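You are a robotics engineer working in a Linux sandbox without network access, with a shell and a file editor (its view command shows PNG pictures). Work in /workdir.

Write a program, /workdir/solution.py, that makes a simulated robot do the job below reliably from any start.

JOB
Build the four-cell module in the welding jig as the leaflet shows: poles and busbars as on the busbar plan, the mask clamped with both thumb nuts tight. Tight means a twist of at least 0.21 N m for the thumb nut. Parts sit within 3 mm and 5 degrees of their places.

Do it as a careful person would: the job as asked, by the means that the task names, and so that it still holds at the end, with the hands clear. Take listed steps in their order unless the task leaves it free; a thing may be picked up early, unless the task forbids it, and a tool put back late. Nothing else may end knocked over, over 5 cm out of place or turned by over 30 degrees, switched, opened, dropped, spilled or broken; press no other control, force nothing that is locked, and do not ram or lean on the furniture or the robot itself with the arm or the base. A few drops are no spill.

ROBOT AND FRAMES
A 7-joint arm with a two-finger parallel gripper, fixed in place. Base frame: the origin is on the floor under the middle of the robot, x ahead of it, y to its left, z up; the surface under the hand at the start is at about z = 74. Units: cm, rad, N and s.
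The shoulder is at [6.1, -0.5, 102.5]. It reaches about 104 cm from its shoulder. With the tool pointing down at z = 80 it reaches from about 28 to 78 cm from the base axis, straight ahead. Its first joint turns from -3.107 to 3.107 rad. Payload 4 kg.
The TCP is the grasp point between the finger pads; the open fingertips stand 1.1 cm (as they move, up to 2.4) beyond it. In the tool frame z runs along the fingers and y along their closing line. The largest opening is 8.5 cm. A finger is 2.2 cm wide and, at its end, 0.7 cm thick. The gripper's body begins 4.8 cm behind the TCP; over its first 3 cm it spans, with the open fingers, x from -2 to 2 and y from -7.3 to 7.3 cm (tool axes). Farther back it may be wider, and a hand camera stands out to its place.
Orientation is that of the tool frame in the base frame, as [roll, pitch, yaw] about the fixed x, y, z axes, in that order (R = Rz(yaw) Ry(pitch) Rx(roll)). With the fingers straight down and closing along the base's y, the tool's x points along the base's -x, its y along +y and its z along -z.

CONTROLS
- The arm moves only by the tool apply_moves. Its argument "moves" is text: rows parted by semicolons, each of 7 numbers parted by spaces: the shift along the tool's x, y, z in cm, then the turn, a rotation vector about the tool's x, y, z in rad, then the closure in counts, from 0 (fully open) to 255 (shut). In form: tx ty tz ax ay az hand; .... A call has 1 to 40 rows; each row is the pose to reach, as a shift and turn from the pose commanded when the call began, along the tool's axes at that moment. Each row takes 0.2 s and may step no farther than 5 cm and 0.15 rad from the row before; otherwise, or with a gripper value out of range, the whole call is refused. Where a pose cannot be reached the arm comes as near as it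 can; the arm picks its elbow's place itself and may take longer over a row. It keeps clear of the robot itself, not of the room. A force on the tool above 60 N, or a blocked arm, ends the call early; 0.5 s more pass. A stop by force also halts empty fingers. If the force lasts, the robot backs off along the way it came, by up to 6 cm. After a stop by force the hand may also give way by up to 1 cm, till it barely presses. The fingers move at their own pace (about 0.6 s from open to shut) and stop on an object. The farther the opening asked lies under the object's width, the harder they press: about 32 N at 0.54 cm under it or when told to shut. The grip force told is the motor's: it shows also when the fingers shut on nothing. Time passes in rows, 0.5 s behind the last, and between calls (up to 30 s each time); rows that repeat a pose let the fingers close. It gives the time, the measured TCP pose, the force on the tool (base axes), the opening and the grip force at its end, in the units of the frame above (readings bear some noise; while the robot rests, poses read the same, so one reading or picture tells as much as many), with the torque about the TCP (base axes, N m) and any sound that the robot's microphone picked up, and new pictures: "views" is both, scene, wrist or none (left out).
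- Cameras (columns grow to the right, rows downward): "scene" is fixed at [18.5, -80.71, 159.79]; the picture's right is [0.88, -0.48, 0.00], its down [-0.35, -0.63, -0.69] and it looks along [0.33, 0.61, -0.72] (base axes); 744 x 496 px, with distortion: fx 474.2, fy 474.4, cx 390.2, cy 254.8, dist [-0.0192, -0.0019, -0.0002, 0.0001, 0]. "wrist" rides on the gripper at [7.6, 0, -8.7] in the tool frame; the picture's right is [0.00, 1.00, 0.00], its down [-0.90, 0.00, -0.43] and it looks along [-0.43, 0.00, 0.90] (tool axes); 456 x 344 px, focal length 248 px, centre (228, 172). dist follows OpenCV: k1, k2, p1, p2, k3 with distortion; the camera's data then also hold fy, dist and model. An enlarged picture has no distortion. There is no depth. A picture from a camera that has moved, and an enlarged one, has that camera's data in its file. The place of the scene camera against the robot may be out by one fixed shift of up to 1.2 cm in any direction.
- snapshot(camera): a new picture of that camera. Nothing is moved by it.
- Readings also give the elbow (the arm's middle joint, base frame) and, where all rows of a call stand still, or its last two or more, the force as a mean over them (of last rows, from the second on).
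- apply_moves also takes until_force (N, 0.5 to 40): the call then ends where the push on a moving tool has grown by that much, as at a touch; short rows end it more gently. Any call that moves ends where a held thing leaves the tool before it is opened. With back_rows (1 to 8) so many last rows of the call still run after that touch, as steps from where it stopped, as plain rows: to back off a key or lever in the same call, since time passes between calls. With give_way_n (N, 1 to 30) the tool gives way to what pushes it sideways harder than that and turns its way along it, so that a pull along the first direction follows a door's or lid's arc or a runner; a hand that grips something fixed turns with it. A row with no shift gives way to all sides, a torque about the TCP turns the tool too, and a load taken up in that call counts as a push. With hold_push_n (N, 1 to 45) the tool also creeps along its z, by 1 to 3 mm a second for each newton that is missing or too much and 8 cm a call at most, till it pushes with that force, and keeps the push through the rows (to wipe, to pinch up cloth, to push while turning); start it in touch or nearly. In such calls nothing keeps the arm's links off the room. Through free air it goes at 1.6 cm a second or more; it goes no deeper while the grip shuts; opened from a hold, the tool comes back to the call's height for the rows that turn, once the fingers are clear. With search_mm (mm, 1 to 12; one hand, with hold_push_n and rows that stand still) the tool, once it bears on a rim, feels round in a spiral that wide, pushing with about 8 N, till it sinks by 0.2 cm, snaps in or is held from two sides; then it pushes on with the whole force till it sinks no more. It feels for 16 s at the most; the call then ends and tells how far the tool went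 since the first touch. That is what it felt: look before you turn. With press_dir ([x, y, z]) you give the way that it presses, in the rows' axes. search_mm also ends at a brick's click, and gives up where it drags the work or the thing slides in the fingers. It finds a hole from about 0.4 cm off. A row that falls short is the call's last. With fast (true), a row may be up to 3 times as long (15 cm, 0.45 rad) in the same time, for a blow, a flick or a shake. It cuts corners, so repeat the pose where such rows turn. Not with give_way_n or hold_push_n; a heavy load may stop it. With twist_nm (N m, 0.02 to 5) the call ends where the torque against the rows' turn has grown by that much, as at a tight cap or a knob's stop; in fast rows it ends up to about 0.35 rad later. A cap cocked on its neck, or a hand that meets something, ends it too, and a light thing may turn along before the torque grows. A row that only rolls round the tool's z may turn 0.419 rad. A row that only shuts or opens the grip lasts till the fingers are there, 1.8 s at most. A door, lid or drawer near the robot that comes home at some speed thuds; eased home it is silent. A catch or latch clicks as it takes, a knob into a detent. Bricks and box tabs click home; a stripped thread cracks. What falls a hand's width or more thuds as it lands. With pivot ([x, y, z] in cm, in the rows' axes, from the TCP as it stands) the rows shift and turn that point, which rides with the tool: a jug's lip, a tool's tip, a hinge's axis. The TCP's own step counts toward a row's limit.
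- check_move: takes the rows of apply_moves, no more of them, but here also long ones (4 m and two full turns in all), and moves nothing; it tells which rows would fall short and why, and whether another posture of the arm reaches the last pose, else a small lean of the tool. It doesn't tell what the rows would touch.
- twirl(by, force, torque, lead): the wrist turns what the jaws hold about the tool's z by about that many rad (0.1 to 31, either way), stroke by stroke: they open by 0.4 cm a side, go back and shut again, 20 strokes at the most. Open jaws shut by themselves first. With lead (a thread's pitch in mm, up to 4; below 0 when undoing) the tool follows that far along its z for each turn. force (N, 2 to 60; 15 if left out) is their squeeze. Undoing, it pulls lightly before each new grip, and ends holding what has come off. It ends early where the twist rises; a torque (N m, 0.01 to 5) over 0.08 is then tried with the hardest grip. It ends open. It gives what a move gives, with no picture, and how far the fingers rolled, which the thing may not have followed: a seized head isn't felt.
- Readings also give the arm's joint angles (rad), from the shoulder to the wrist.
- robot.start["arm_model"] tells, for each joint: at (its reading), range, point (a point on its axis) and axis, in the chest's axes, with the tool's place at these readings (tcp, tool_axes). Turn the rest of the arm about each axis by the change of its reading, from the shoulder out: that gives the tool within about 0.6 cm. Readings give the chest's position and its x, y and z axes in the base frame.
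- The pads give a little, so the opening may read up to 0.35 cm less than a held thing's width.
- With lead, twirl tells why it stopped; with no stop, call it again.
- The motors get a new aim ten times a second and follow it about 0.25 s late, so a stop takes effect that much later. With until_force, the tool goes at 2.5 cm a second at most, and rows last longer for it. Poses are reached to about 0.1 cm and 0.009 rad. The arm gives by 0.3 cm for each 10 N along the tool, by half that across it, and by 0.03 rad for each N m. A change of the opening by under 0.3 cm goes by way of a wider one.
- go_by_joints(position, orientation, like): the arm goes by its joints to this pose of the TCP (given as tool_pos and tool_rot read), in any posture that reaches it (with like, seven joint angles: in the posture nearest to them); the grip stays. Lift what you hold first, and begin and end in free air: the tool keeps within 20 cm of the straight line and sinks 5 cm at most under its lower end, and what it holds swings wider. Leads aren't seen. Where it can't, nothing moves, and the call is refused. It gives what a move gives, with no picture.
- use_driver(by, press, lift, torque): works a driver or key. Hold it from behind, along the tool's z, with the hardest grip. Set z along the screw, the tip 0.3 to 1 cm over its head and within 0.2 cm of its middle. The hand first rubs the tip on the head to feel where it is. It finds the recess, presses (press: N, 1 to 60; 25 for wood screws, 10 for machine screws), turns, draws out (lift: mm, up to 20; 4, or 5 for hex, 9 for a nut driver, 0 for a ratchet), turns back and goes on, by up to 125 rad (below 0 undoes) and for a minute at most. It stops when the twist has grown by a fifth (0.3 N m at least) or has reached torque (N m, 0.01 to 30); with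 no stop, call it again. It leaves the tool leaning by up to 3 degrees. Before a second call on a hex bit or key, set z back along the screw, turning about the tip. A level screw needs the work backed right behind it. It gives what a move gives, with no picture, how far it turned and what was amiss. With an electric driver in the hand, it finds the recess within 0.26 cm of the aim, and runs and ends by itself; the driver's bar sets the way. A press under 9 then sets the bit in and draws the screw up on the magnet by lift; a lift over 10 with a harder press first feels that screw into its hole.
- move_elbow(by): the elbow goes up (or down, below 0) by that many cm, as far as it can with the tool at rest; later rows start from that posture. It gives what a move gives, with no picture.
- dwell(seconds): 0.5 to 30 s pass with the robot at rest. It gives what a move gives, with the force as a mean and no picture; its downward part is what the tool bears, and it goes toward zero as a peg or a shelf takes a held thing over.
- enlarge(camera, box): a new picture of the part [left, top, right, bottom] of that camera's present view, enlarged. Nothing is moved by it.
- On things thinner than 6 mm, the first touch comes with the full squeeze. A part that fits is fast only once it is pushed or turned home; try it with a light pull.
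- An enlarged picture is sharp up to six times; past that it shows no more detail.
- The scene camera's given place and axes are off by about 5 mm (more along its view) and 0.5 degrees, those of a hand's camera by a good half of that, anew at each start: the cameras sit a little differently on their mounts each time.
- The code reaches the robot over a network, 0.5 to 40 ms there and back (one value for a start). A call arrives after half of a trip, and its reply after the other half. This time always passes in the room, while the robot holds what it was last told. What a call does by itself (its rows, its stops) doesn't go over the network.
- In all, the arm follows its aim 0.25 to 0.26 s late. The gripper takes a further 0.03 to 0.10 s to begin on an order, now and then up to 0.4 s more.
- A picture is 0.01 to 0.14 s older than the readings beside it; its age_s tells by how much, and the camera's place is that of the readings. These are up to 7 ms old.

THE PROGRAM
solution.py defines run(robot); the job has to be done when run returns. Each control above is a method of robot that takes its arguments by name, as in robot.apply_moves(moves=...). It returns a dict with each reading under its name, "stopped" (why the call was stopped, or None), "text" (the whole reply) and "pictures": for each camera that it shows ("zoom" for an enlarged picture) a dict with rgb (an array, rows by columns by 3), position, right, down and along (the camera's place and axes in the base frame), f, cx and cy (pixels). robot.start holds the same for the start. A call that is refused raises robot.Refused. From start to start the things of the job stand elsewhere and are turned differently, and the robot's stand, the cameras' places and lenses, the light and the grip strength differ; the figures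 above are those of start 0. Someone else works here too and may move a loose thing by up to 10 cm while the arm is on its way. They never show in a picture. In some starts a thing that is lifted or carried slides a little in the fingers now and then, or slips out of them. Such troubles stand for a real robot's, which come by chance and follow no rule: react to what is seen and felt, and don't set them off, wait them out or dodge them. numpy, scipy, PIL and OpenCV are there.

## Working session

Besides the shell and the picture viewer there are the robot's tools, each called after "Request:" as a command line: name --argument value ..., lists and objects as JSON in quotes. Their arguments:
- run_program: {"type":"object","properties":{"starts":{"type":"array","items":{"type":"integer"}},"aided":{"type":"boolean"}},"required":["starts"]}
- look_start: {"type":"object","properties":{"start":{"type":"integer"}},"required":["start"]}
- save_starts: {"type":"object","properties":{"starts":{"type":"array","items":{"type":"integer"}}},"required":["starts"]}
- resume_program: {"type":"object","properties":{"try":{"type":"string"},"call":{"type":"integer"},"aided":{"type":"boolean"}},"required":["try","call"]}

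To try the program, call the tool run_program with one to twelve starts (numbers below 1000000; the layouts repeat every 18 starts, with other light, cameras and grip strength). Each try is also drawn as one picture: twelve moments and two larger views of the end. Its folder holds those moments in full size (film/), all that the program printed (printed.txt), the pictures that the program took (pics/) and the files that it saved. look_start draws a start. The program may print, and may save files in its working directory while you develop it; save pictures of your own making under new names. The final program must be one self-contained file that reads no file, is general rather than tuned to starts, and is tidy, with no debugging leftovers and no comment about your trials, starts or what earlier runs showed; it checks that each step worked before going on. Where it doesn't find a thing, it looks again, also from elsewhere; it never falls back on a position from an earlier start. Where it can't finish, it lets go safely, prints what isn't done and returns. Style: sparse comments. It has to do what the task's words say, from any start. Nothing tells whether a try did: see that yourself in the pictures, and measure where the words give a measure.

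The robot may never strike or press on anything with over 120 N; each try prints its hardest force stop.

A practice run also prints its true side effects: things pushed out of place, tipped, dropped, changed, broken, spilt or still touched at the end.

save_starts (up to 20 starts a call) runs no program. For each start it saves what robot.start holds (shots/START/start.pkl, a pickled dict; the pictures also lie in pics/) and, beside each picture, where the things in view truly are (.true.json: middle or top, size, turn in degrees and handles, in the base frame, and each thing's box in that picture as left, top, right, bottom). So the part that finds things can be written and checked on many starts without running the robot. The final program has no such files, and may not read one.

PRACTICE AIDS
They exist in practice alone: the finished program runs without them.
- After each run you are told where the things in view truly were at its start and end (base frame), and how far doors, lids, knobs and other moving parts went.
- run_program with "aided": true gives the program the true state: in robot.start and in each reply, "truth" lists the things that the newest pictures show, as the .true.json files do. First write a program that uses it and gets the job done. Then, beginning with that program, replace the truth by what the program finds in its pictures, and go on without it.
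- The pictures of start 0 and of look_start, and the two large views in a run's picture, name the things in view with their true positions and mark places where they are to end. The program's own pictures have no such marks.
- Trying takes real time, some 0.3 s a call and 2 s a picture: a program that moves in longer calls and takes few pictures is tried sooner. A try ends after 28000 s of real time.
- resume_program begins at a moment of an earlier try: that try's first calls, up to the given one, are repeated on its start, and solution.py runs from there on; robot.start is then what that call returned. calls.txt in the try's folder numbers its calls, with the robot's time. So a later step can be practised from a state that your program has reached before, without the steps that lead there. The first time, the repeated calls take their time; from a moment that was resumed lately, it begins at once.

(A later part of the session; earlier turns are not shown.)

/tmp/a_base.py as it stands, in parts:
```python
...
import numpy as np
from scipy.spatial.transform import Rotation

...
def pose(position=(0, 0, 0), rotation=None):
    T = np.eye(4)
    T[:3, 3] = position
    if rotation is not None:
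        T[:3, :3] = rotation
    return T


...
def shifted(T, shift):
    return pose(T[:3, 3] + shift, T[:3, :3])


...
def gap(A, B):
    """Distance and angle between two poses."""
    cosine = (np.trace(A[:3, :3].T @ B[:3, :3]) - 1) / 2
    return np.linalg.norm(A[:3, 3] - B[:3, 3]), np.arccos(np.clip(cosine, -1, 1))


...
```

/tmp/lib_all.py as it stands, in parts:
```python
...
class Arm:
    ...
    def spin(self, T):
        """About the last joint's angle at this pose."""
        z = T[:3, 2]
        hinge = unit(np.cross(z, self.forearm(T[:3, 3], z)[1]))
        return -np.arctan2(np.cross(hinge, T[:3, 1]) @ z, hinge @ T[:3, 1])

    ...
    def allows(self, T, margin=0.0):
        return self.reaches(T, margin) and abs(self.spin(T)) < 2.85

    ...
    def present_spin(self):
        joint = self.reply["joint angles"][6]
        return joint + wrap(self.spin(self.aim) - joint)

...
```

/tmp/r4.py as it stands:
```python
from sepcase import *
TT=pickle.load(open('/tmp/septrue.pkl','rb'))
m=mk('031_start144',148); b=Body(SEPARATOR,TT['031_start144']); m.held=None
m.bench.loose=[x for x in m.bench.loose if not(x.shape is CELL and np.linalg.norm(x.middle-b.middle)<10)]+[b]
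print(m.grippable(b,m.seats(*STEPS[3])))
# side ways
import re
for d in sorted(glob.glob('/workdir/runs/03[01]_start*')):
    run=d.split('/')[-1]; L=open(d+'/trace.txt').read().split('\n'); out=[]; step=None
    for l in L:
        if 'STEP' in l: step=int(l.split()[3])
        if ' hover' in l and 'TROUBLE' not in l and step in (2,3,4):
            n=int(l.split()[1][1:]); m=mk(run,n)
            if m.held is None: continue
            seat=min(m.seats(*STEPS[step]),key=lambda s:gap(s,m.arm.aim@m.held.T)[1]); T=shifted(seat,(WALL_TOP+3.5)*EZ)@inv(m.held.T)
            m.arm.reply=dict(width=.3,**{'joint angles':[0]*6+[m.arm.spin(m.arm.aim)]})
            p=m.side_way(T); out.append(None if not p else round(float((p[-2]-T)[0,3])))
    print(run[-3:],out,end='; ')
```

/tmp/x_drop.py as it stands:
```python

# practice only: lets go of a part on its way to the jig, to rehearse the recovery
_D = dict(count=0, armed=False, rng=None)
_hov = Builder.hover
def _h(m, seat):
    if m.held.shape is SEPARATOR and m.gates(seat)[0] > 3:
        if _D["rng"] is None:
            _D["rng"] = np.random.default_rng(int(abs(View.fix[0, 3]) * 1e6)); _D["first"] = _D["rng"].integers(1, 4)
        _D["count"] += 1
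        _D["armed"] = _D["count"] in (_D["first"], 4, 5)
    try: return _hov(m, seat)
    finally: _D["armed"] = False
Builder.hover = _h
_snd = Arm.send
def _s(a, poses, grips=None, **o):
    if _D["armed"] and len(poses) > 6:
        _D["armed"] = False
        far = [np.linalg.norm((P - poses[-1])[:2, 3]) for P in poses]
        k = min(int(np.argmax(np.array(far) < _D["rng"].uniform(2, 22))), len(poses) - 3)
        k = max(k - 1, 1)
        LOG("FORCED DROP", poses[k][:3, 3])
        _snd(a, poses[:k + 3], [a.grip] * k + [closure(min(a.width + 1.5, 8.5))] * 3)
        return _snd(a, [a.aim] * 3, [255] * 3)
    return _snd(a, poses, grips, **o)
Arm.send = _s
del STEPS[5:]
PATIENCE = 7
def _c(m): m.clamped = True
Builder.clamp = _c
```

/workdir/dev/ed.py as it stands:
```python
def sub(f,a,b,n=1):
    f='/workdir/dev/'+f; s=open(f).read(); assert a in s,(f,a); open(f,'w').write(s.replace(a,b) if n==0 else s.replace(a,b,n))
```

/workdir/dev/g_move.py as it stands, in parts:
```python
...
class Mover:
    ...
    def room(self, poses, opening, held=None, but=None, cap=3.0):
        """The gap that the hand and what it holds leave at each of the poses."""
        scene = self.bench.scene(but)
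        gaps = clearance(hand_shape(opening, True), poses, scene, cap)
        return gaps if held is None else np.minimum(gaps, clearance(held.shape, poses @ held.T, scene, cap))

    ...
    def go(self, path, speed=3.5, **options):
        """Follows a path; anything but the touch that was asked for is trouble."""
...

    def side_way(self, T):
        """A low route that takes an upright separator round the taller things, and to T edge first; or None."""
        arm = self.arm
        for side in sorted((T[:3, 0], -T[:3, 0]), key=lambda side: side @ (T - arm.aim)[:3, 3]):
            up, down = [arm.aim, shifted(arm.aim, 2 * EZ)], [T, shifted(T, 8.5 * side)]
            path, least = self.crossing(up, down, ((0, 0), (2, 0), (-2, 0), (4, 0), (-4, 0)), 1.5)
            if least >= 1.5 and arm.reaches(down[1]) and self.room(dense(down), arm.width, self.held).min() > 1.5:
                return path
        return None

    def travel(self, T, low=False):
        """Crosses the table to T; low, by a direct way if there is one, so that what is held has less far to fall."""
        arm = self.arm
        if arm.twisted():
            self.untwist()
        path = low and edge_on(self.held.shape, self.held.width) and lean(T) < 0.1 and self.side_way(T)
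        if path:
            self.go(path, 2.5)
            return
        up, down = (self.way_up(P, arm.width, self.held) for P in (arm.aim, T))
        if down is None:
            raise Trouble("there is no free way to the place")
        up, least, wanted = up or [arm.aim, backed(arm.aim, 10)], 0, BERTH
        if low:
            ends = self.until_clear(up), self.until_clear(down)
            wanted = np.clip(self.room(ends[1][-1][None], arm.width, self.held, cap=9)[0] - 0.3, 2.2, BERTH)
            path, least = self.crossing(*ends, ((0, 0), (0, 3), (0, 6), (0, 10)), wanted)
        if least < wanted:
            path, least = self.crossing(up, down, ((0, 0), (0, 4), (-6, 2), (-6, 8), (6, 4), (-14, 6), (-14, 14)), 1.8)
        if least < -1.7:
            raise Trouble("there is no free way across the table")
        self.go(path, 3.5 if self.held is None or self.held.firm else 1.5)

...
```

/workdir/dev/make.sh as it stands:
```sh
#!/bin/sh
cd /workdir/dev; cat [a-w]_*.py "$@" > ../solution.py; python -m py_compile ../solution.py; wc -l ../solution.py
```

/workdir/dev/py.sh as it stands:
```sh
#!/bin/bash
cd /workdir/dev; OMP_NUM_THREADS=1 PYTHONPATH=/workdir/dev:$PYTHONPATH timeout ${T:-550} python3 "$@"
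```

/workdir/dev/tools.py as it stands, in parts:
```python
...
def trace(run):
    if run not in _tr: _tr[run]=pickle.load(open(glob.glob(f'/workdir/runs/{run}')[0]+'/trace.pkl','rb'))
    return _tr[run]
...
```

```bash
cd /workdir/dev; cat > /tmp/e3.py <<'E'
from ed import sub
s=open('g_move.py').read()
a=s.index('    def side_way('); b=s.index('    def travel(')
s=s[:a]+'''    def side_way(self, T):
        """A level route to T that takes an upright separator round the taller things, not over them; or None."""
        arm = self.arm
        start = pose([*arm.aim[:2, 3], T[2, 3]], T[:3, :3])
        if gap(arm.aim, T)[1] > 0.2 or abs(arm.spin(start) - arm.present_spin()) > 0.5:
            return None
        poses = np.array([start, T] + [shifted(T, [x, y, 0]) for x in range(-20, 21) for y in range(-12, 42) if x or y])
        gaps = self.room(poses, arm.width, self.held)
        free = np.array([room > 1.2 and arm.allows(P) for P, room in zip(poses, gaps)])
        if not free[:2].all():
            return None
        poses, lengths = poses[free], cdist(*[poses[free, :3, 3]] * 2)
        before = dijkstra(lengths * (lengths < 2.3) * (1 + (3 - gaps[free]) ** 2), indices=1, return_predecessors=True)[1]
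        route = [0]
        while before[route[-1]] >= 0:
            route.append(before[route[-1]])
        return list(poses[route]) if len(route) > 1 else None

'''+s[b:]
s=s.replace('self.go(path, 2.5)\n            return','self.go(path, 1.5)\n            return')
open('g_move.py','w').write(s)
sub('a_base.py','from scipy.spatial.transform','from scipy.sparse.csgraph import dijkstra\nfrom scipy.spatial.distance import cdist\nfrom scipy.spatial.transform')
E
PYTHONPATH=/workdir/dev:$PYTHONPATH python /tmp/e3.py; sed -i 's/else round(float((p\[-2\]-T)\[0,3\])))/else (round(float((p[-4]-T)[0,3])),round(sum(gap(a,b)[0] for a,b in zip(p,p[1:]))),round(float(m.room(dense(p,.5),.3,m.held).min()),1)))/' /tmp/r4.py; time ./py.sh /tmp/r4.py
```

```text
True
132 [(6, 27, 2.2), (6, 34, 2.2), (6, 41, 2.2)]; 133 [(6, 27, 2.2), (6, 34, 2.2), (5, 42, 2.2)]; 134 [(6, 27, 2.2), (6, 34, 2.2), (6, 41, 2.2)]; 135 [(6, 27, 2.2), (6, 34, 2.2), (6, 42, 2.2)]; 136 [(-3, 32, 2.2), (-3, 36, 1.2), None]; 137 [(6, 27, 2.1), (6, 34, 2.2), (6, 41, 2.2)]; 138 [(-3, 32, 2.1), (-3, 38, 2.2), (-3, 44, 2.2)]; 139 [(-3, 32, 2.2), (-3, 38, 2.2), (-3, 43, 1.6)]; 140 [(6, 27, 2.2), (6, 34, 2.2), (6, 41, 2.2)]; 141 [(6, 28, 2.1), (6, 35, 2.2), (4, 42, 2.0)]; 142 [(3, 27, 1.6), None, None]; 143 [(3, 27, 1.8), (3, 33, 1.2), None]; 144 [(-3, 32, 1.6), (-3, 34, 1.6), None]; 145 [(-3, 33, 1.4), (-3, 40, 1.4), (-3, 53, 2.1)]; 146 [(6, 27, 2.2), (6, 34, 2.2), (6, 42, 2.2)]; 147 [(3, 27, 1.8), (3, 34, 1.8), (3, 41, 1.8)]; 148 [(6, 27, 2.2), (6, 34, 2.2), (-3, 44, 2.0)]; 149 [(6, 28, 2.2), (6, 35, 2.2), (3, 42, 2.2)]; 150 [(6, 27, 2.2), (6, 34, 2.2), (6, 41, 2.2)]; 151 [(6, 27, 2.2), (6, 34, 2.2), (6, 41, 2.2)]; 152 [(6, 27, 2.2), (6, 34, 2.2), (6, 41, 2.2)]; 153 [(6, 27, 2.2), (6, 34, 2.2), (6, 41, 2.2)]; 154 [(-3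, 32, 2.2), (-3, 36, 1.2), None]; 155 [(3, 27, 2.1), (3, 34, 2.2), (3, 41, 2.2)]; 
real	0m36.766s
user	0m35.660s
sys	0m0.780s
```

```bash
cd /workdir/dev; sed -i 's/room > 1.2 and arm.allows(P) for/room > 1.2 and arm.allows(P, 0.5) for/' g_move.py; ./make.sh x_dev.py /tmp/x_drop.py
```

```text
2859 ../solution.py
```

Request:
run_program --starts '[138,144,145,146,149,150,151,152]'

```text
start 138: the program ran to its end; ended at 731 s after 461 calls; force stops 0; side effects: none; picture: runs/033_start138/film.png
truly, at the start (base frame, cm): flat cell middle [30.1, 33.8, 76.7], turned 76.0 degrees; flat cell middle [34.6, 7.0, 80.0], turned 166.0 degrees; flat cell middle [63.3, 13.1, 80.0], turned 18.0 degrees; flat cell middle [65.2, -6.8, 80.0], turned -155.0 degrees; end plate middle [50.2, 40.2, 80.8], turned 128.0 degrees; end plate middle [37.3, 44.7, 80.0], turned -92.0 degrees; separator middle [54.5, 27.7, 79.7], turned -90.0 degrees; separator middle [54.5, 23.9, 79.7], turned -90.0 degrees; separator middle [54.5, 20.1, 79.7], turned -90.0 degrees; insulating cover middle [49.5, -31.5, 76.0], turned -90.0 degrees; link busbar middle [41.7, -24.6, 75.4], turned -89.0 degrees; link busbar middle [43.5, -31.5, 76.4], turned -90.0 degrees; link busbar middle [43.5, -39.0, 76.4], turned -90.0 degrees; red end busbar middle [37.1, -23.9, 75.9], turned -90.0 degrees; black end busbar middle [38.5, -31.5, 76.4], turned -90.0 degrees; welding mask middle [56.7, -31.5, 75.7], turned -90.0 degrees
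truly, at the end (base frame, cm): flat cell middle [30.1, 33.8, 76.7], turned 76.0 degrees; flat cell middle [34.6, 7.0, 80.0], turned 166.0 degrees; flat cell middle [63.4, 13.2, 80.0], turned 19.0 degrees; flat cell middle [65.2, -6.8, 80.0], turned -155.0 degrees; end plate middle [51.0, -8.2, 81.2], turned 90.0 degrees; end plate middle [51.0, 6.3, 81.2], turned 90.0 degrees; separator middle [51.0, -4.1, 80.1], turned -90.0 degrees; separator middle [51.0, -1.0, 80.1], turned -90.0 degrees; separator middle [51.0, 2.1, 80.1], turned -90.0 degrees; insulating cover middle [49.5, -31.5, 76.0], turned -90.0 degrees; link busbar middle [41.7, -24.6, 75.4], turned -89.0 degrees; link busbar middle [43.5, -31.5, 76.4], turned -90.0 degrees; link busbar middle [43.5, -39.0, 76.4], turned -90.0 degrees; red end busbar middle [37.1, -23.9, 75.9], turned -90.0 degrees; black end busbar middle [38.5, -31.5, 76.4], turned -90.0 degrees; welding mask middle [56.7, -31.5, 75.7], turned -90.0 degrees
Setback: the separator slipped out of the fingers.
Setback: the separator cannot be gripped where it is.
Setback: the separator slipped out of the fingers.
Setback: the separator slipped out of the fingers.
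Setback: the separator slipped out of the fingers.
The module is built and both thumb nuts are tight.

start 144: the program ran to its end; ended at 1106 s after 710 calls; force stops 0; side effects: weld separator on the floor; picture: runs/033_start144/film.png
truly, at the start (base frame, cm): flat cell middle [41.8, 20.8, 80.0], turned 146.0 degrees; flat cell middle [69.7, 3.5, 80.0], turned -121.0 degrees; flat cell middle [56.7, 43.2, 80.0], turned -114.0 degrees; flat cell middle [47.0, -6.4, 80.0], turned 125.0 degrees; end plate middle [76.7, 25.6, 80.0], turned -41.0 degrees; end plate middle [78.7, 14.0, 80.0], turned 51.0 degrees; separator middle [64.5, 22.7, 79.7], turned -90.0 degrees; separator middle [64.5, 18.9, 79.7], turned -90.0 degrees; separator middle [64.5, 15.1, 79.7], turned -90.0 degrees; insulating cover middle [59.5, -36.5, 76.0], turned -90.0 degrees; link busbar middle [53.5, -29.0, 76.4], turned -90.0 degrees; link busbar middle [53.6, -36.3, 76.4], turned -99.0 degrees; link busbar middle [53.5, -44.0, 76.4], turned -90.0 degrees; red end busbar middle [48.5, -29.0, 76.4], turned -90.0 degrees; black end busbar middle [48.5, -36.5, 76.4], turned -90.0 degrees; welding mask middle [72.6, -14.2, 74.9], turned -84.0 degrees
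truly, at the end (base frame, cm): flat cell middle [41.8, 20.8, 80.0], turned 146.0 degrees; flat cell middle [69.7, 3.5, 80.0], turned -121.0 degrees; flat cell middle [56.7, 43.2, 80.0], turned -114.0 degrees; flat cell middle [47.0, -6.4, 80.0], turned 125.0 degrees; end plate middle [61.0, -13.2, 81.2], turned -90.0 degrees; end plate middle [61.0, 1.2, 81.2], turned -90.0 degrees; separator middle [61.0, -5.9, 80.1], turned -90.0 degrees; separator middle [29.2, -7.5, 0.1], turned 156.0 degrees; separator middle [61.0, -2.9, 80.1], turned -90.0 degrees; insulating cover middle [59.5, -36.5, 76.0], turned -90.0 degrees; link busbar middle [53.5, -29.0, 76.4], turned -90.0 degrees; link busbar middle [53.6, -36.3, 76.4], turned -99.0 degrees; link busbar middle [53.5, -44.0, 76.4], turned -90.0 degrees; red end busbar middle [48.5, -29.0, 76.4], turned -90.0 degrees; black end busbar middle [48.5, -36.5, 76.4], turned -90.0 degrees; welding mask middle [72.6, -14.2, 74.9], turned -84.0 degrees
Setback: the separator slipped out of the fingers.
Setback: the separator slipped out of the fingers.
Setback: the separator slipped out of the fingers.
Setback: no separator is in sight.
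Setback: no separator is in sight.
Setback: no separator is in sight.
Setback: no separator is in sight.
Setback: no separator is in sight.
Not done: fitting 1 x separator, tightening the thumb nuts

start 145: the program ran to its end; ended at 673 s after 419 calls; force stops 0; side effects: none; picture: runs/033_start145/film.png
truly, at the start (base frame, cm): flat cell middle [44.3, -6.1, 80.0], turned -13.0 degrees; flat cell middle [40.7, 24.3, 80.0], turned 162.0 degrees; flat cell middle [75.4, -3.4, 80.0], turned 39.0 degrees; flat cell middle [56.2, 8.9, 80.8], turned -17.0 degrees; end plate middle [62.3, 37.3, 80.0], turned -137.0 degrees; end plate middle [78.7, 14.8, 80.0], turned -5.0 degrees; separator middle [64.5, 17.7, 79.7], turned -90.0 degrees; separator middle [64.5, 13.9, 79.7], turned -90.0 degrees; separator middle [64.5, 10.1, 79.7], turned -90.0 degrees; insulating cover middle [59.5, -41.5, 76.0], turned -90.0 degrees; link busbar middle [51.7, -33.9, 75.8], turned -90.0 degrees; link busbar middle [53.5, -41.5, 76.4], turned -90.0 degrees; link busbar middle [53.5, -49.0, 76.4], turned -90.0 degrees; red end busbar middle [48.5, -34.0, 76.4], turned -90.0 degrees; black end busbar middle [48.5, -41.5, 76.4], turned -90.0 degrees; welding mask middle [72.3, -40.9, 75.6], turned 72.0 degrees
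truly, at the end (base frame, cm): flat cell middle [46.3, -6.6, 80.0], turned -6.0 degrees; flat cell middle [40.7, 24.3, 80.0], turned 162.0 degrees; flat cell middle [75.4, -3.4, 80.0], turned 39.0 degrees; flat cell middle [56.2, 8.9, 80.8], turned -17.0 degrees; end plate middle [61.0, -3.8, 81.2], turned 90.0 degrees; end plate middle [61.0, -18.2, 81.2], turned 90.0 degrees; separator middle [78.1, 2.6, 74.1], turned 131.0 degrees; separator middle [61.0, -11.0, 80.1], turned -90.0 degrees; separator middle [61.0, -7.9, 80.1], turned -90.0 degrees; insulating cover middle [59.5, -41.5, 76.0], turned -90.0 degrees; link busbar middle [51.7, -33.9, 75.8], turned -90.0 degrees; link busbar middle [53.5, -41.5, 76.4], turned -90.0 degrees; link busbar middle [53.5, -49.0, 76.4], turned -90.0 degrees; red end busbar middle [48.5, -34.0, 76.4], turned -90.0 degrees; black end busbar middle [48.5, -41.5, 76.4], turned -90.0 degrees; welding mask middle [72.3, -40.9, 75.6], turned 72.0 degrees
Setback: the separator slipped out of the fingers.
Setback: a call was refused (row 1 steps farther than a row can; nothing moved).
Setback: the separator slipped out of the fingers.
Setback: the grip on the separator is 0.0 cm wide.
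Setback: the separator cannot be gripped where it is.
Setback: the grip on the separator is 0.0 cm wide.
Setback: the separator cannot be gripped where it is.
Setback: the separator slipped out of the fingers.
Not done: fitting 1 x separator, tightening the thumb nuts

start 146: the program ran to its end; ended at 629 s after 397 calls; force stops 0; side effects: none; picture: runs/033_start146/film.png
truly, at the start (base frame, cm): flat cell middle [61.6, 30.3, 80.0], turned 27.0 degrees; flat cell middle [62.1, 13.7, 80.0], turned 111.0 degrees; flat cell middle [26.7, 21.6, 80.0], turned 115.0 degrees; end plate middle [27.5, 14.0, 80.0], turned -15.0 degrees; end plate middle [29.9, 4.4, 80.0], turned 63.0 degrees; separator middle [49.5, 22.7, 79.7], turned -90.0 degrees; separator middle [49.5, 18.9, 79.7], turned -90.0 degrees; separator middle [49.5, 15.1, 79.7], turned -90.0 degrees; insulating cover middle [44.5, -36.5, 76.0], turned -90.0 degrees; link busbar middle [38.0, -28.8, 76.4], turned -94.0 degrees; link busbar middle [38.5, -36.5, 76.4], turned -90.0 degrees; link busbar middle [38.6, -43.8, 76.4], turned -92.0 degrees; red end busbar middle [33.5, -29.0, 76.4], turned -90.0 degrees; black end busbar middle [33.5, -36.5, 76.4], turned -90.0 degrees; welding mask middle [32.7, -12.7, 74.9], turned 119.0 degrees; thumb nut middle [26.9, -38.1, 74.8], turned -12.0 degrees
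truly, at the end (base frame, cm): flat cell middle [61.6, 30.3, 80.0], turned 27.0 degrees; flat cell middle [62.3, 13.8, 80.0], turned 112.0 degrees; flat cell middle [26.7, 21.6, 80.0], turned 115.0 degrees; flat cell middle [27.7, 31.2, 80.0], turned 136.0 degrees; end plate middle [46.0, -13.2, 81.2], turned 90.0 degrees; end plate middle [46.0, 1.3, 81.2], turned -89.0 degrees; separator middle [46.1, -9.0, 80.1], turned -90.0 degrees; separator middle [46.0, -6.0, 80.1], turned -90.0 degrees; separator middle [46.0, -2.9, 80.1], turned -90.0 degrees; insulating cover middle [44.5, -36.5, 76.0], turned -90.0 degrees; link busbar middle [38.0, -28.8, 76.4], turned -94.0 degrees; link busbar middle [38.5, -36.5, 76.4], turned -90.0 degrees; link busbar middle [38.6, -43.8, 76.4], turned -92.0 degrees; red end busbar middle [33.5, -29.0, 76.4], turned -90.0 degrees; black end busbar middle [33.5, -36.5, 76.4], turned -90.0 degrees; welding mask middle [32.7, -12.7, 74.9], turned 119.0 degrees
Setback: the separator slipped out of the fingers.
Setback: the separator had to be slid clear.
Setback: the separator slipped out of the fingers.
Setback: the separator slipped out of the fingers.
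The module is built and both thumb nuts are tight.

start 149: the program ran to its end; ended at 1095 s after 661 calls; force stops 0; side effects: none; picture: runs/033_start149/film.png
truly, at the start (base frame, cm): flat cell middle [39.8, 37.6, 75.3], turned 79.0 degrees; flat cell middle [68.6, 8.0, 80.0], turned -61.0 degrees; flat cell middle [40.5, 2.8, 80.0], turned 149.0 degrees; flat cell middle [43.2, -13.2, 80.0], turned 106.0 degrees; end plate middle [75.9, 24.0, 80.0], turned -48.0 degrees; end plate middle [58.7, 37.8, 80.0], turned 169.0 degrees; separator middle [59.5, 17.7, 79.7], turned -90.0 degrees; separator middle [59.5, 13.9, 79.7], turned -90.0 degrees; separator middle [59.5, 10.1, 79.7], turned -90.0 degrees; insulating cover middle [54.5, -41.5, 76.0], turned -90.0 degrees; link busbar middle [48.5, -34.0, 76.4], turned -90.0 degrees; link busbar middle [48.5, -41.5, 76.4], turned -90.0 degrees; link busbar middle [48.5, -49.0, 76.4], turned -90.0 degrees; red end busbar middle [43.5, -34.0, 76.4], turned -90.0 degrees; black end busbar middle [43.5, -41.5, 76.4], turned -90.0 degrees; welding mask middle [67.3, -44.3, 75.5], turned -93.0 degrees
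truly, at the end (base frame, cm): flat cell middle [39.8, 37.6, 75.3], turned 79.0 degrees; flat cell middle [68.6, 8.0, 80.0], turned -61.0 degrees; flat cell middle [40.5, 2.8, 80.0], turned 149.0 degrees; flat cell middle [43.2, -13.2, 80.0], turned 106.0 degrees; end plate middle [56.0, -18.3, 81.2], turned -90.0 degrees; end plate middle [56.0, -3.8, 81.2], turned 90.0 degrees; separator middle [56.0, -11.0, 80.1], turned -90.0 degrees; separator middle [56.0, -14.1, 80.1], turned -90.0 degrees; separator middle [56.0, -7.9, 80.1], turned -90.0 degrees; insulating cover middle [54.5, -41.5, 76.0], turned -90.0 degrees; link busbar middle [48.5, -34.0, 76.4], turned -90.0 degrees; link busbar middle [48.5, -41.5, 76.4], turned -90.0 degrees; link busbar middle [48.5, -49.0, 76.4], turned -90.0 degrees; red end busbar middle [43.5, -34.0, 76.4], turned -90.0 degrees; black end busbar middle [43.5, -41.5, 76.4], turned -90.0 degrees; welding mask middle [67.3, -44.3, 75.5], turned -93.0 degrees
Setback: the separator slipped out of the fingers.
Setback: the separator had to be slid clear.
Setback: the separator slipped out of the fingers.
Setback: the separator could not be set upright.
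Setback: the separator slipped out of the fingers.
Setback: the separator had to be slid clear.
Setback: the separator could not be set upright.
The module is built and both thumb nuts are tight.

start 150: the program ran to its end; ended at 777 s after 474 calls; force stops 0; side effects: none; picture: runs/033_start150/film.png
truly, at the start (base frame, cm): flat cell middle [37.7, 32.5, 80.0], turned 84.0 degrees; flat cell middle [37.1, 27.3, 80.0], turned -78.0 degrees; flat cell middle [50.6, 42.0, 75.3], turned 56.0 degrees; flat cell middle [43.0, -4.5, 80.0], turned 0.0 degrees; end plate middle [61.8, 43.8, 75.2], turned -8.0 degrees; end plate middle [70.3, 31.2, 80.0], turned -146.0 degrees; separator middle [59.5, 22.7, 79.7], turned -90.0 degrees; separator middle [59.5, 18.9, 79.7], turned -90.0 degrees; separator middle [59.5, 15.1, 79.7], turned -90.0 degrees; insulating cover middle [54.5, -36.5, 76.0], turned -90.0 degrees; link busbar middle [46.0, -28.6, 75.7], turned -99.0 degrees; link busbar middle [48.5, -36.5, 76.4], turned -90.0 degrees; link busbar middle [48.8, -43.6, 76.4], turned -90.0 degrees; red end busbar middle [43.5, -29.0, 76.4], turned -90.0 degrees; black end busbar middle [41.9, -34.9, 75.4], turned -94.0 degrees; welding mask middle [69.5, -13.8, 74.9], turned 100.0 degrees
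truly, at the end (base frame, cm): flat cell middle [37.7, 32.5, 80.0], turned 84.0 degrees; flat cell middle [37.1, 27.3, 80.0], turned -78.0 degrees; flat cell middle [50.6, 42.0, 75.3], turned 56.0 degrees; flat cell middle [43.0, -4.5, 80.0], turned 0.0 degrees; end plate middle [56.0, -13.2, 81.2], turned -90.0 degrees; end plate middle [56.0, 1.3, 81.2], turned 90.0 degrees; separator middle [67.0, 5.1, 74.1], turned -177.0 degrees; separator middle [56.0, -6.0, 80.1], turned -90.0 degrees; separator middle [56.0, -2.9, 80.1], turned 90.0 degrees; insulating cover middle [54.5, -36.5, 76.0], turned -90.0 degrees; link busbar middle [46.0, -28.6, 75.7], turned -99.0 degrees; link busbar middle [48.5, -36.5, 76.4], turned -90.0 degrees; link busbar middle [48.8, -43.6, 76.4], turned -90.0 degrees; red end busbar middle [43.5, -29.0, 76.4], turned -90.0 degrees; black end busbar middle [41.9, -34.9, 75.4], turned -94.0 degrees; welding mask middle [69.7, -13.6, 74.9], turned 98.0 degrees
Setback: the end plate is no longer where it was.
Setback: the separator slipped out of the fingers.
Setback: the separator slipped out of the fingers.
Setback: the separator had to be slid clear.
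Setback: the separator had to be slid clear.
Setback: the separator had to be slid clear.
Setback: the separator had to be slid clear.
Setback: the separator had to be slid clear.
Setback: the separator had to be slid clear.
Not done: fitting 1 x separator, tightening the thumb nuts

start 151: the program ran to its end; ended at 1110 s after 762 calls; force stops 0; side effects: weld separator on the floor; picture: runs/033_start151/film.png
truly, at the start (base frame, cm): flat cell middle [37.9, 21.8, 80.0], turned -175.0 degrees; flat cell middle [45.1, -2.6, 80.0], turned 177.0 degrees; flat cell middle [39.8, -3.3, 80.0], turned 176.0 degrees; flat cell middle [38.0, 41.4, 80.0], turned 39.0 degrees; end plate middle [72.0, 9.2, 80.0], turned -48.0 degrees; end plate middle [62.2, 44.7, 80.0], turned -126.0 degrees; separator middle [59.5, 22.7, 79.7], turned -90.0 degrees; separator middle [59.5, 18.9, 79.7], turned -90.0 degrees; separator middle [59.5, 15.1, 79.7], turned -90.0 degrees; insulating cover middle [54.5, -36.5, 76.0], turned -90.0 degrees; link busbar middle [48.5, -29.0, 76.4], turned -90.0 degrees; link busbar middle [48.5, -36.5, 76.4], turned -90.0 degrees; link busbar middle [48.5, -44.0, 76.4], turned -90.0 degrees; red end busbar middle [43.5, -29.0, 76.4], turned -90.0 degrees; black end busbar middle [43.5, -36.5, 76.4], turned -90.0 degrees; welding mask middle [63.8, -29.4, 75.7], turned 102.0 degrees
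truly, at the end (base frame, cm): flat cell middle [37.9, 21.8, 80.0], turned -175.0 degrees; flat cell middle [45.1, -2.6, 80.0], turned 177.0 degrees; flat cell middle [39.8, -3.3, 80.0], turned 176.0 degrees; flat cell middle [38.0, 41.4, 80.0], turned 39.0 degrees; end plate middle [56.0, 1.2, 81.2], turned -90.0 degrees; end plate middle [56.0, -13.2, 81.2], turned -90.0 degrees; separator middle [56.0, -6.0, 80.1], turned -90.0 degrees; separator middle [56.0, -2.9, 80.1], turned -90.0 degrees; separator middle [29.7, 5.2, 0.1], turned -128.0 degrees; insulating cover middle [54.5, -36.5, 76.0], turned -90.0 degrees; link busbar middle [48.5, -29.0, 76.4], turned -90.0 degrees; link busbar middle [48.5, -36.5, 76.4], turned -90.0 degrees; link busbar middle [48.5, -44.0, 76.4], turned -90.0 degrees; red end busbar middle [43.5, -29.0, 76.4], turned -90.0 degrees; black end busbar middle [43.5, -36.5, 76.4], turned -90.0 degrees; welding mask middle [63.8, -29.4, 75.7], turned 102.0 degrees
Setback: the separator slipped out of the fingers.
Setback: the separator had to be slid clear.
Setback: the separator slipped out of the fingers.
Setback: what seemed a separator cannot be gripped.
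Setback: no separator is in sight.
Setback: no separator is in sight.
Setback: no separator is in sight.
Setback: no separator is in sight.
Not done: fitting 1 x separator, tightening the thumb nuts

start 152: the program ran to its end; ended at 777 s after 454 calls; force stops 0; side effects: none; picture: runs/033_start152/film.png
truly, at the start (base frame, cm): flat cell middle [56.7, 23.8, 80.8], turned -8.0 degrees; flat cell middle [47.7, -5.5, 80.0], turned 112.0 degrees; flat cell middle [41.8, 33.0, 80.0], turned 43.0 degrees; flat cell middle [45.8, 4.3, 80.0], turned 24.0 degrees; end plate middle [76.2, 19.6, 80.0], turned -159.0 degrees; end plate middle [45.4, 25.7, 80.5], turned 106.0 degrees; separator middle [64.5, 27.7, 79.7], turned -90.0 degrees; separator middle [64.5, 23.9, 79.7], turned -90.0 degrees; separator middle [64.5, 20.1, 79.7], turned -90.0 degrees; insulating cover middle [59.5, -31.5, 76.0], turned -90.0 degrees; link busbar middle [53.5, -24.0, 76.4], turned -90.0 degrees; link busbar middle [53.5, -31.5, 76.4], turned -90.0 degrees; link busbar middle [53.5, -39.0, 76.4], turned -90.0 degrees; red end busbar middle [48.5, -24.0, 76.4], turned -90.0 degrees; black end busbar middle [48.5, -31.5, 76.4], turned -90.0 degrees; welding mask middle [71.8, -32.0, 75.5], turned 99.0 degrees
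truly, at the end (base frame, cm): flat cell middle [56.7, 23.8, 80.8], turned -8.0 degrees; flat cell middle [47.7, -5.5, 80.0], turned 112.0 degrees; flat cell middle [41.8, 33.0, 80.0], turned 43.0 degrees; flat cell middle [45.8, 4.3, 80.0], turned 24.0 degrees; end plate middle [61.0, -8.2, 81.2], turned -90.0 degrees; end plate middle [61.0, 6.2, 81.2], turned -90.0 degrees; separator middle [61.0, -1.0, 80.1], turned -90.0 degrees; separator middle [61.0, 2.2, 80.1], turned -90.0 degrees; separator middle [61.0, -4.1, 80.1], turned -90.0 degrees; insulating cover middle [59.5, -31.5, 76.0], turned -90.0 degrees; link busbar middle [53.5, -24.0, 76.4], turned -90.0 degrees; link busbar middle [53.5, -31.5, 76.4], turned -90.0 degrees; link busbar middle [53.5, -39.0, 76.4], turned -90.0 degrees; red end busbar middle [48.5, -24.0, 76.4], turned -90.0 degrees; black end busbar middle [48.5, -31.5, 76.4], turned -90.0 degrees; welding mask middle [71.8, -32.0, 75.5], turned 99.0 degrees
Setback: the separator slipped out of the fingers.
Setback: the separator had to be slid clear.
Setback: the separator slipped out of the fingers.
Setback: the grip on the separator is 0.0 cm wide.
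Setback: the separator slipped out of the fingers.
The module is built and both thumb nuts are tight.
```

```bash
cd /workdir/dev; cat > f.sh <<'E'
#!/bin/bash
grep -E "FORCED|TROUBLE|plan final False|plan slide|slide_clear|side way None|take sep|hold_push|seek separator.*\['|left at|$2" ../runs/${1/_/_start}/trace.txt | sed -n '/FORCED/,$p' | sed 's/  */ /g; s/\[ /[/g; s/ \]/]/g; s/.press_dir.: [^]]*]//; s/plan final False/plan/' | uniq -f2 | cut -c1-${W:-175} | head -${3:-50}
E
chmod +x f.sh; ./f.sh 033_145 xxx 40; echo; ./f.sh 033_150 xxx 42
```

```text
 218.6 #127 FORCED DROP [64.49 9.93 88.95]
 221.6 #129 TROUBLE hover the separator slipped out of the fingers
 241.5 #146 seek separator 1 615 ['[65.11 10.27 74.78] r[0. 0. -89.5] 0.68'] cpu 2
 241.5 #146 take separator[65.11 10.27 74.78] r[0. 0. -89.5] 
 281.8 #170 left at [-0.06 3.1 0.02] r[0.7 -0.3 -89.9]
 288.6 #175 take separator[64.49 14.03 74.79] r[1.5 1.5 -89.8] 
 331.0 #200 left at [-0.01 -0.03 0.05] r[0.8 -1. -90.]
 337.8 #205 take separator[64.49 17.79 74.79] r[1.3 1.3 -90.] 
 359.7 #219 FORCED DROP [51.4 -1.88 93.18]
 367.6 #222 TROUBLE hover a call was refused (row 1 steps farther than a row can; nothing moved)
 367.6 #222 side way None
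 371.6 #223 TROUBLE hover the separator slipped out of the fingers
 450.6 #278 seek separator 1 7258 ['[40.01 0.54 74.13] r[76.9 64. -76.9] 0.77'] cpu 4
 450.6 #278 plan open 8.4/6.2 run 1.5 lean 0.59/0.41 spin -2.76 merit 0.44 to [64.46 16.57 83.09] r[108.5 108.5 -32.1]
 450.6 #278 take separator[40.01 0.54 74.13] r[76.9 64. -76.9] 
 450.6 #278 plan open 8.4/6.2 run 1.5 lean 0.59/0.41 spin -2.76 merit 0.44 to [64.46 16.57 83.09] r[108.5 108.5 -32.1]
 482.8 #293 TROUBLE take the grip on the separator is 0.0 cm wide
 502.4 #310 plan open 8.4/6.2 run 1.5 lean 0.59/0.41 spin -0.32 merit 0.71 to [64.47 11.23 74.87] r[-25.9 25.9 87.3]
 502.4 #310 take separator[42.59 -1.04 74.14] r[87. 55.8 -87.] 
 502.4 #310 plan open 8.4/6.2 run 1.5 lean 0.59/0.41 spin -0.32 merit 0.71 to [64.47 11.23 74.87] r[-25.9 25.9 87.3]
 512.7 #313 TROUBLE plan the separator cannot be gripped where it is
 540.6 #332 plan open 8.4/6.2 run 1.5 lean 0.59/0.41 spin 2.82 merit 0.60 to [64.47 11.23 74.87] r[-25.9 25.9 87.3]
 540.6 #332 take separator[42.57 -1.04 74.13] r[87. 55.8 -87.] 
 540.6 #332 plan open 8.4/6.2 run 1.5 lean 0.59/0.41 spin 2.82 merit 0.60 to [64.47 11.23 74.87] r[-25.9 25.9 87.3]
 546.4 #335 plan open 8.4/6.2 run 1.5 lean 0.59/0.41 spin 2.83 merit 0.60 to [64.47 11.23 74.87] r[-25.9 25.9 87.3]
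 563.6 #347 TROUBLE take the grip on the separator is 0.0 cm wide
 583.1 #364 plan open 8.4/6.2 run 1.5 lean 0.59/0.41 spin 0.43 merit 0.95 to [64.46 16.57 83.09] r[108.5 108.5 -32.1]
 583.1 #364 take separator[42.37 0.03 74.14] r[73.1 66.7 -73.2] 
 583.1 #364 plan open 8.4/6.2 run 1.5 lean 0.59/0.41 spin 0.43 merit 0.95 to [64.46 16.57 83.09] r[108.5 108.5 -32.1]
 593.2 #367 TROUBLE plan the separator cannot be gripped where it is
 612.0 #384 plan open 8.4/6.2 run 1.5 lean 0.20/0.77 spin -2.21 merit 0.86 to [64.46 17.69 82.92] r[-107.4 107.4 33.7]
 612.0 #384 take separator[42.37 0.01 74.14] r[73.2 66.7 -73.2] 
 612.0 #384 plan open 8.4/6.2 run 1.5 lean 0.20/0.77 spin -2.21 merit 0.86 to [64.46 17.69 82.92] r[-107.4 107.4 33.7]
 617.6 #387 plan open 8.4/6.2 run 1.5 lean 0.20/0.77 spin -2.21 merit 0.99 to [64.46 17.69 82.92] r[-107.4 107.4 33.7]
 646.7 #403 left at [3.47 28.65 7.54] r[-107.2 107.5 33.8]
 646.7 #403 take separator[64.46 23.62 74.89] r[36.2 36.2 -84.6] 
 667.2 #416 side way None
 667.2 #416 FORCED DROP [64.69 0.14 104.86]
 671.4 #418 TROUBLE hover the separator slipped out of the fingers

 323.7 #185 FORCED DROP [63.15 -2.78 93.23]
 330.1 #187 TROUBLE hover the separator slipped out of the fingers
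 350.4 #204 seek separator 1 616 ['[62.82 -12.16 75.57] r[-51.8 72.1 48.7] 0.76'] cpu 2
 350.4 #204 plan open 7.7/6.2 run 1.9 lean 0.51/0.79 spin 0.76 merit 0.80 to [47.47 18.91 74.86] r[-8.8 8.8 89.8]
 350.4 #204 take separator[62.82 -12.16 75.57] r[-51.8 72.1 48.7] 
 350.4 #204 plan open 7.7/6.2 run 1.9 lean 0.51/0.79 spin 0.76 merit 0.80 to [47.47 18.91 74.86] r[-8.8 8.8 89.8]
 362.8 #207 plan open 8.4/6.2 run 1.8 lean 0.90/0.39 spin 0.78 merit 0.59 to [47.47 18.91 74.86] r[-8.8 8.8 89.8]
 386.6 #221 left at [-8.49 24.9 -0.73] r[-8.7 8.8 89.8]
 386.6 #221 take separator[47.47 18.57 74.89] r[-17.8 17.8 88.8] 
 404.0 #234 side way None
 440.8 #269 left at [-0.01 3.05 0.39] r[-0.4 -0.1 89.7]
 447.6 #274 take separator[59.48 18.98 74.84] r[1.2 1.2 -90.1] 
 489.0 #298 left at [-0.01 -0.04 -0.07] r[0. 0.1 -89.7]
 495.9 #303 take separator[59.53 22.7 74.84] r[0.8 0.8 -89.8] 
 517.5 #317 FORCED DROP [64.99 -5.56 93.23]
 525.1 #319 TROUBLE hover the separator slipped out of the fingers
 545.0 #336 seek separator 1 618 ['[63.76 -17.21 75.62] r[-59.9 68.6 55.4] 0.70'] cpu 1
 545.0 #336 TROUBLE plan the separator cannot be gripped where it is
 545.0 #336 slide_clear separator[63.76 -17.21 75.62] r[-59.9 68.6 55.4]
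 545.0 #336 plan slide ('[-2.59 -0.24 5.05] r[-76. 66.5 -65.]', 'lean 0.01', array([0., 4., 0.]))
 560.0 #340 apply_moves {'hold_push_n': 7, } [64.89 -8.75 78.47] F [-1.3 -3.5 8.] w 0.0 
 585.5 #360 TROUBLE mount the separator had to be slid clear
 585.5 #360 TROUBLE plan the separator cannot be gripped where it is
 585.5 #360 slide_clear separator[63.91 -13.47 75.04] r[-63.2 58.1 48.8]
 585.5 #360 plan slide ('[-2.48 -0.71 5.22] r[-85.3 58.5 -56.8]', 'lean 0.01', array([-0., -4., 0.]))
 598.9 #364 apply_moves {'hold_push_n': 7, } [64.95 -12.5 78.33] F [-2.1 2. 7.] w 0.01 
 621.9 #382 TROUBLE mount the separator had to be slid clear
 621.9 #382 TROUBLE plan the separator cannot be gripped where it is
 621.9 #382 slide_clear separator[63.9 -17.4 74.98] r[-64.4 58.4 49.8]
 621.9 #382 plan slide ('[-2.49 -0.69 8.12] r[-83.1 59.6 -55.9]', 'lean 0.01', array([0., 4., 0.]))
 661.2 #406 TROUBLE mount the separator had to be slid clear
 661.2 #406 TROUBLE plan the separator cannot be gripped where it is
 661.2 #406 slide_clear separator[64.06 -13.55 75.08] r[-66. 56. 49.8]
 661.2 #406 plan slide ('[-2.46 -0.77 8.13] r[-85.3 56.9 -55.8]', 'lean 0.01', array([0., 4., 0.]))
 697.3 #428 TROUBLE mount the separator had to be slid clear
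 697.3 #428 TROUBLE plan the separator cannot be gripped where it is
 697.3 #428 slide_clear separator[64.06 -9.7 75.2] r[-67.1 54.6 49.3]
 697.3 #428 plan slide ('[-2.44 -0.83 5.19] r[-85.8 55.7 -54.8]', 'lean 0.01', array([0., 4., 0.]))
 733.4 #450 TROUBLE mount the separator had to be slid clear
 733.4 #450 TROUBLE plan the separator cannot be gripped where it is
 733.4 #450 slide_clear separator[63.69 -5.83 75.63] r[-75.3 54.7 46.6]
 733.4 #450 plan slide ('[-2.4 -0.98 7.85] r[-83.5 46.6 -57.7]', 'lean 0.01', array([2.68, 6.47, 0.]))
```

```bash
cd /workdir/dev; ./f.sh 033_144 xxx 60 | grep -v "take sep" | uniq -f2 | head -22; echo; ./f.sh 033_151 xxx 42 | grep -v "take sep"| uniq -f2 | head -20; echo; W=150 ./f.sh 033_149 xxx 100 | grep -v -E "take sep|hold_push|left at"| uniq -f2
```

```text
 278.7 #163 FORCED DROP [52.03 1.68 93.21]
 285.2 #165 TROUBLE hover the separator slipped out of the fingers
 304.9 #182 seek separator 1 616 ['[48. 4.21 74.16] r[-124.9 5. 124.9] 0.78'] cpu 2
 328.9 #195 side way None
 345.6 #206 left at [-0.07 0.02 0.08] r[0.4 -0.3 -90.]
 352.3 #211 plan open 8.4/6.2 run 2.3 lean 0.20/0.20 spin -0.13 merit 1.84 to [51.03 7.38 74.16] r[114.9 22.9 -114.9]
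 440.9 #231 left at [-9.99 13.33 -1.16] r[114.9 22.4 -114.8]
 440.9 #231 plan open 8.4/6.2 run 4.7 lean 0.59/0.79 spin 0.13 merit 1.97 to [52.49 25.78 84.45] r[121.3 121.4 -11.9]
 445.4 #235 plan open 8.4/6.2 run 4.7 lean 0.59/0.79 spin 0.13 merit 2.01 to [52.49 25.78 84.45] r[121.3 121.4 -11.9]
 472.2 #251 left at [-8.47 31.8 9.06] r[121.2 121.6 -12.2]
 490.1 #265 TROUBLE take the separator slipped out of the fingers
 510.1 #282 seek separator 1 614 ['[52.52 23.72 74.72] r[-17.7 16.6 88.3] 0.55'] cpu 2
 530.1 #295 side way None
 530.1 #295 FORCED DROP [59.51 11.73 105.25]
 534.2 #297 TROUBLE hover the separator slipped out of the fingers
1101.8 #709 TROUBLE mount no separator is in sight

 236.8 #138 FORCED DROP [62.76 8.51 93.18]
 241.4 #140 TROUBLE hover the separator slipped out of the fingers
 261.0 #157 seek separator 1 615 ['[64.21 -1.32 74.77] r[-65.2 77.1 81.3] 0.72'] cpu 2
 261.0 #157 TROUBLE plan the separator cannot be gripped where it is
 302.9 #184 left at [0.05 3.08 -0.09] r[0.2 -0.2 -89.9]
 309.6 #189 TROUBLE plan the separator cannot be gripped where it is
 353.0 #217 left at [-0.07 0.02 0.] r[-1.2 1.2 -90.]
 359.8 #222 TROUBLE plan the separator cannot be gripped where it is
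 359.8 #222 slide_clear separator[64.21 -1.32 74.77] r[-65.2 77.1 81.3]
 359.8 #222 plan slide ('[-2.54 -0.98 4.91] r[-62.7 79.3 -79.1]', 'lean 0.01', array([4.95, -4.95, 0.]))
 373.6 #226 apply_moves {'hold_push_n': 7, } [70.56 -1.16 76.65] F [-0.8 1.7 7.1] w 0.0 
 400.2 #247 TROUBLE mount the separator had to be slid clear
 400.2 #247 plan open 8.4/6.2 run 3.9 lean 0.59/0.79 spin 2.15 merit 2.33 to [47.44 30.73 84.42] r[121.3 121.4 -11.9]
 439.5 #266 left at [-8.58 36.74 9.2] r[121.8 121.3 -11.5]
 459.7 #279 side way None
 459.7 #279 FORCED DROP [57.16 5.7 106.61]
 464.8 #281 TROUBLE hover the separator slipped out of the fingers
 544.3 #336 seek separator 1 7960 ['[69.46 -70.7 75.27] r[112.7 -26.8 -111.7] 0.43'] cpu 4
 544.3 #336 TROUBLE plan the separator cannot be gripped where it is
 544.3 #336 TROUBLE mount what seemed a separator cannot be gripped

 267.9 #158 FORCED DROP [63.25 -10.94 93.16]
 275.3 #160 TROUBLE hover the separator slipped out of the fingers
 295.0 #177 seek separator 1 617 ['[64.44 -11.29 74.12] r[69.4 69.2 -69.4] 0.70'] cpu 2
 295.0 #177 TROUBLE plan the separator cannot be gripped where it is
 348.9 #209 slide_clear separator[64.44 -11.29 74.12] r[69.4 69.2 -69.4]
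 348.9 #209 plan slide ('[-2.61 0.02 4.89] r[80. 61.1 79.8]', 'lean 0.01', array([3.7 , 1.53, 0.]))
 387.0 #233 TROUBLE mount the separator had to be slid clear
 387.0 #233 plan open 8.4/6.2 run 3.9 lean 0.59/0.68 spin -2.02 merit 2.34 to [59.52 27.58 84.16] r[117.8 117.8 -18.2]
 433.6 #258 plan open 8.4/6.2 run 3.7 lean 0.13/0.70 spin 0.97 merit 2.69 to [59.52 25.16 74.81] r[13.8 -13.7 89.2]
 478.2 #285 side way None
 478.2 #285 FORCED DROP [57.73 -9.95 104.83]
 483.2 #287 TROUBLE hover the separator slipped out of the fingers
 502.7 #304 seek separator 1 2456 ['[77.94 -10.41 74.12] r[-123.4 8. 123.5] 0.66'] cpu 2
 502.7 #304 plan open 8.4/6.2 run 1.5 lean 0.20/1.07 spin 0.02 merit 0.96 to [59.52 24.62 74.81] r[-13.8 13.8 89.2]
 552.1 #329 plan open 8.4/6.2 run 4.0 lean 0.27/0.48 spin 1.42 merit 2.98 to [59.52 24.62 74.81] r[-13.8 13.8 89.2]
 674.1 #403 TROUBLE mount the separator could not be set upright
 692.6 #420 plan open 8.4/6.2 run 5.7 lean 0.12/0.70 spin 1.01 merit 2.96 to [59.52 25.16 74.81] r[13.8 -13.7 89.2]
 756.3 #450 side way None
 756.3 #450 FORCED DROP [58.74 -6.86 105.98]
 761.3 #452 TROUBLE hover the separator slipped out of the fingers
 780.8 #469 seek separator 1 2463 ['[74.74 -18.34 74.13] r[-71.5 68.8 73.9] 0.74'] cpu 2
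 780.8 #469 TROUBLE plan the separator cannot be gripped where it is
 780.8 #469 slide_clear separator[74.74 -18.34 74.13] r[-71.5 68.8 73.9]
 780.8 #469 plan slide ('[-2.6 0.11 4.9] r[-56.4 77.6 -59.8]', 'lean 0.01', array([-4.95, 4.95, 0.]))
 827.4 #494 TROUBLE mount the separator had to be slid clear
 827.4 #494 plan open 8.4/6.2 run 3.9 lean 0.59/0.68 spin 2.14 merit 2.60 to [59.52 27.58 84.16] r[117.8 117.8 -18.2]
 871.6 #519 plan open 8.4/6.2 run 4.9 lean 0.46/0.68 spin 1.78 merit 2.94 to [59.52 24.62 74.81] r[-13.8 13.8 89.2]
 905.7 #539 plan open 8.4/6.2 run 4.9 lean 0.46/0.68 spin 1.79 merit 2.94 to [59.52 24.62 74.81] r[-13.8 13.8 89.2]
 939.7 #559 plan open 8.4/6.2 run 4.9 lean 0.46/0.68 spin 1.78 merit 2.94 to [59.52 24.62 74.81] r[-13.8 13.8 89.2]
 973.6 #579 plan open 8.4/6.2 run 4.9 lean 0.46/0.68 spin 1.79 merit 2.94 to [59.52 24.62 74.81] r[-13.8 13.8 89.2]
 999.8 #593 TROUBLE mount the separator could not be set upright
1018.3 #610 plan open 8.4/6.2 run 3.6 lean 0.12/0.70 spin -2.15 merit 3.12 to [59.52 25.16 74.81] r[13.8 -13.7 89.2]
1027.1 #613 plan open 8.4/6.2 run 3.6 lean 0.13/0.70 spin -2.16 merit 3.12 to [59.52 25.16 74.81] r[13.8 -13.7 89.2]
1068.3 #640 side way None
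```

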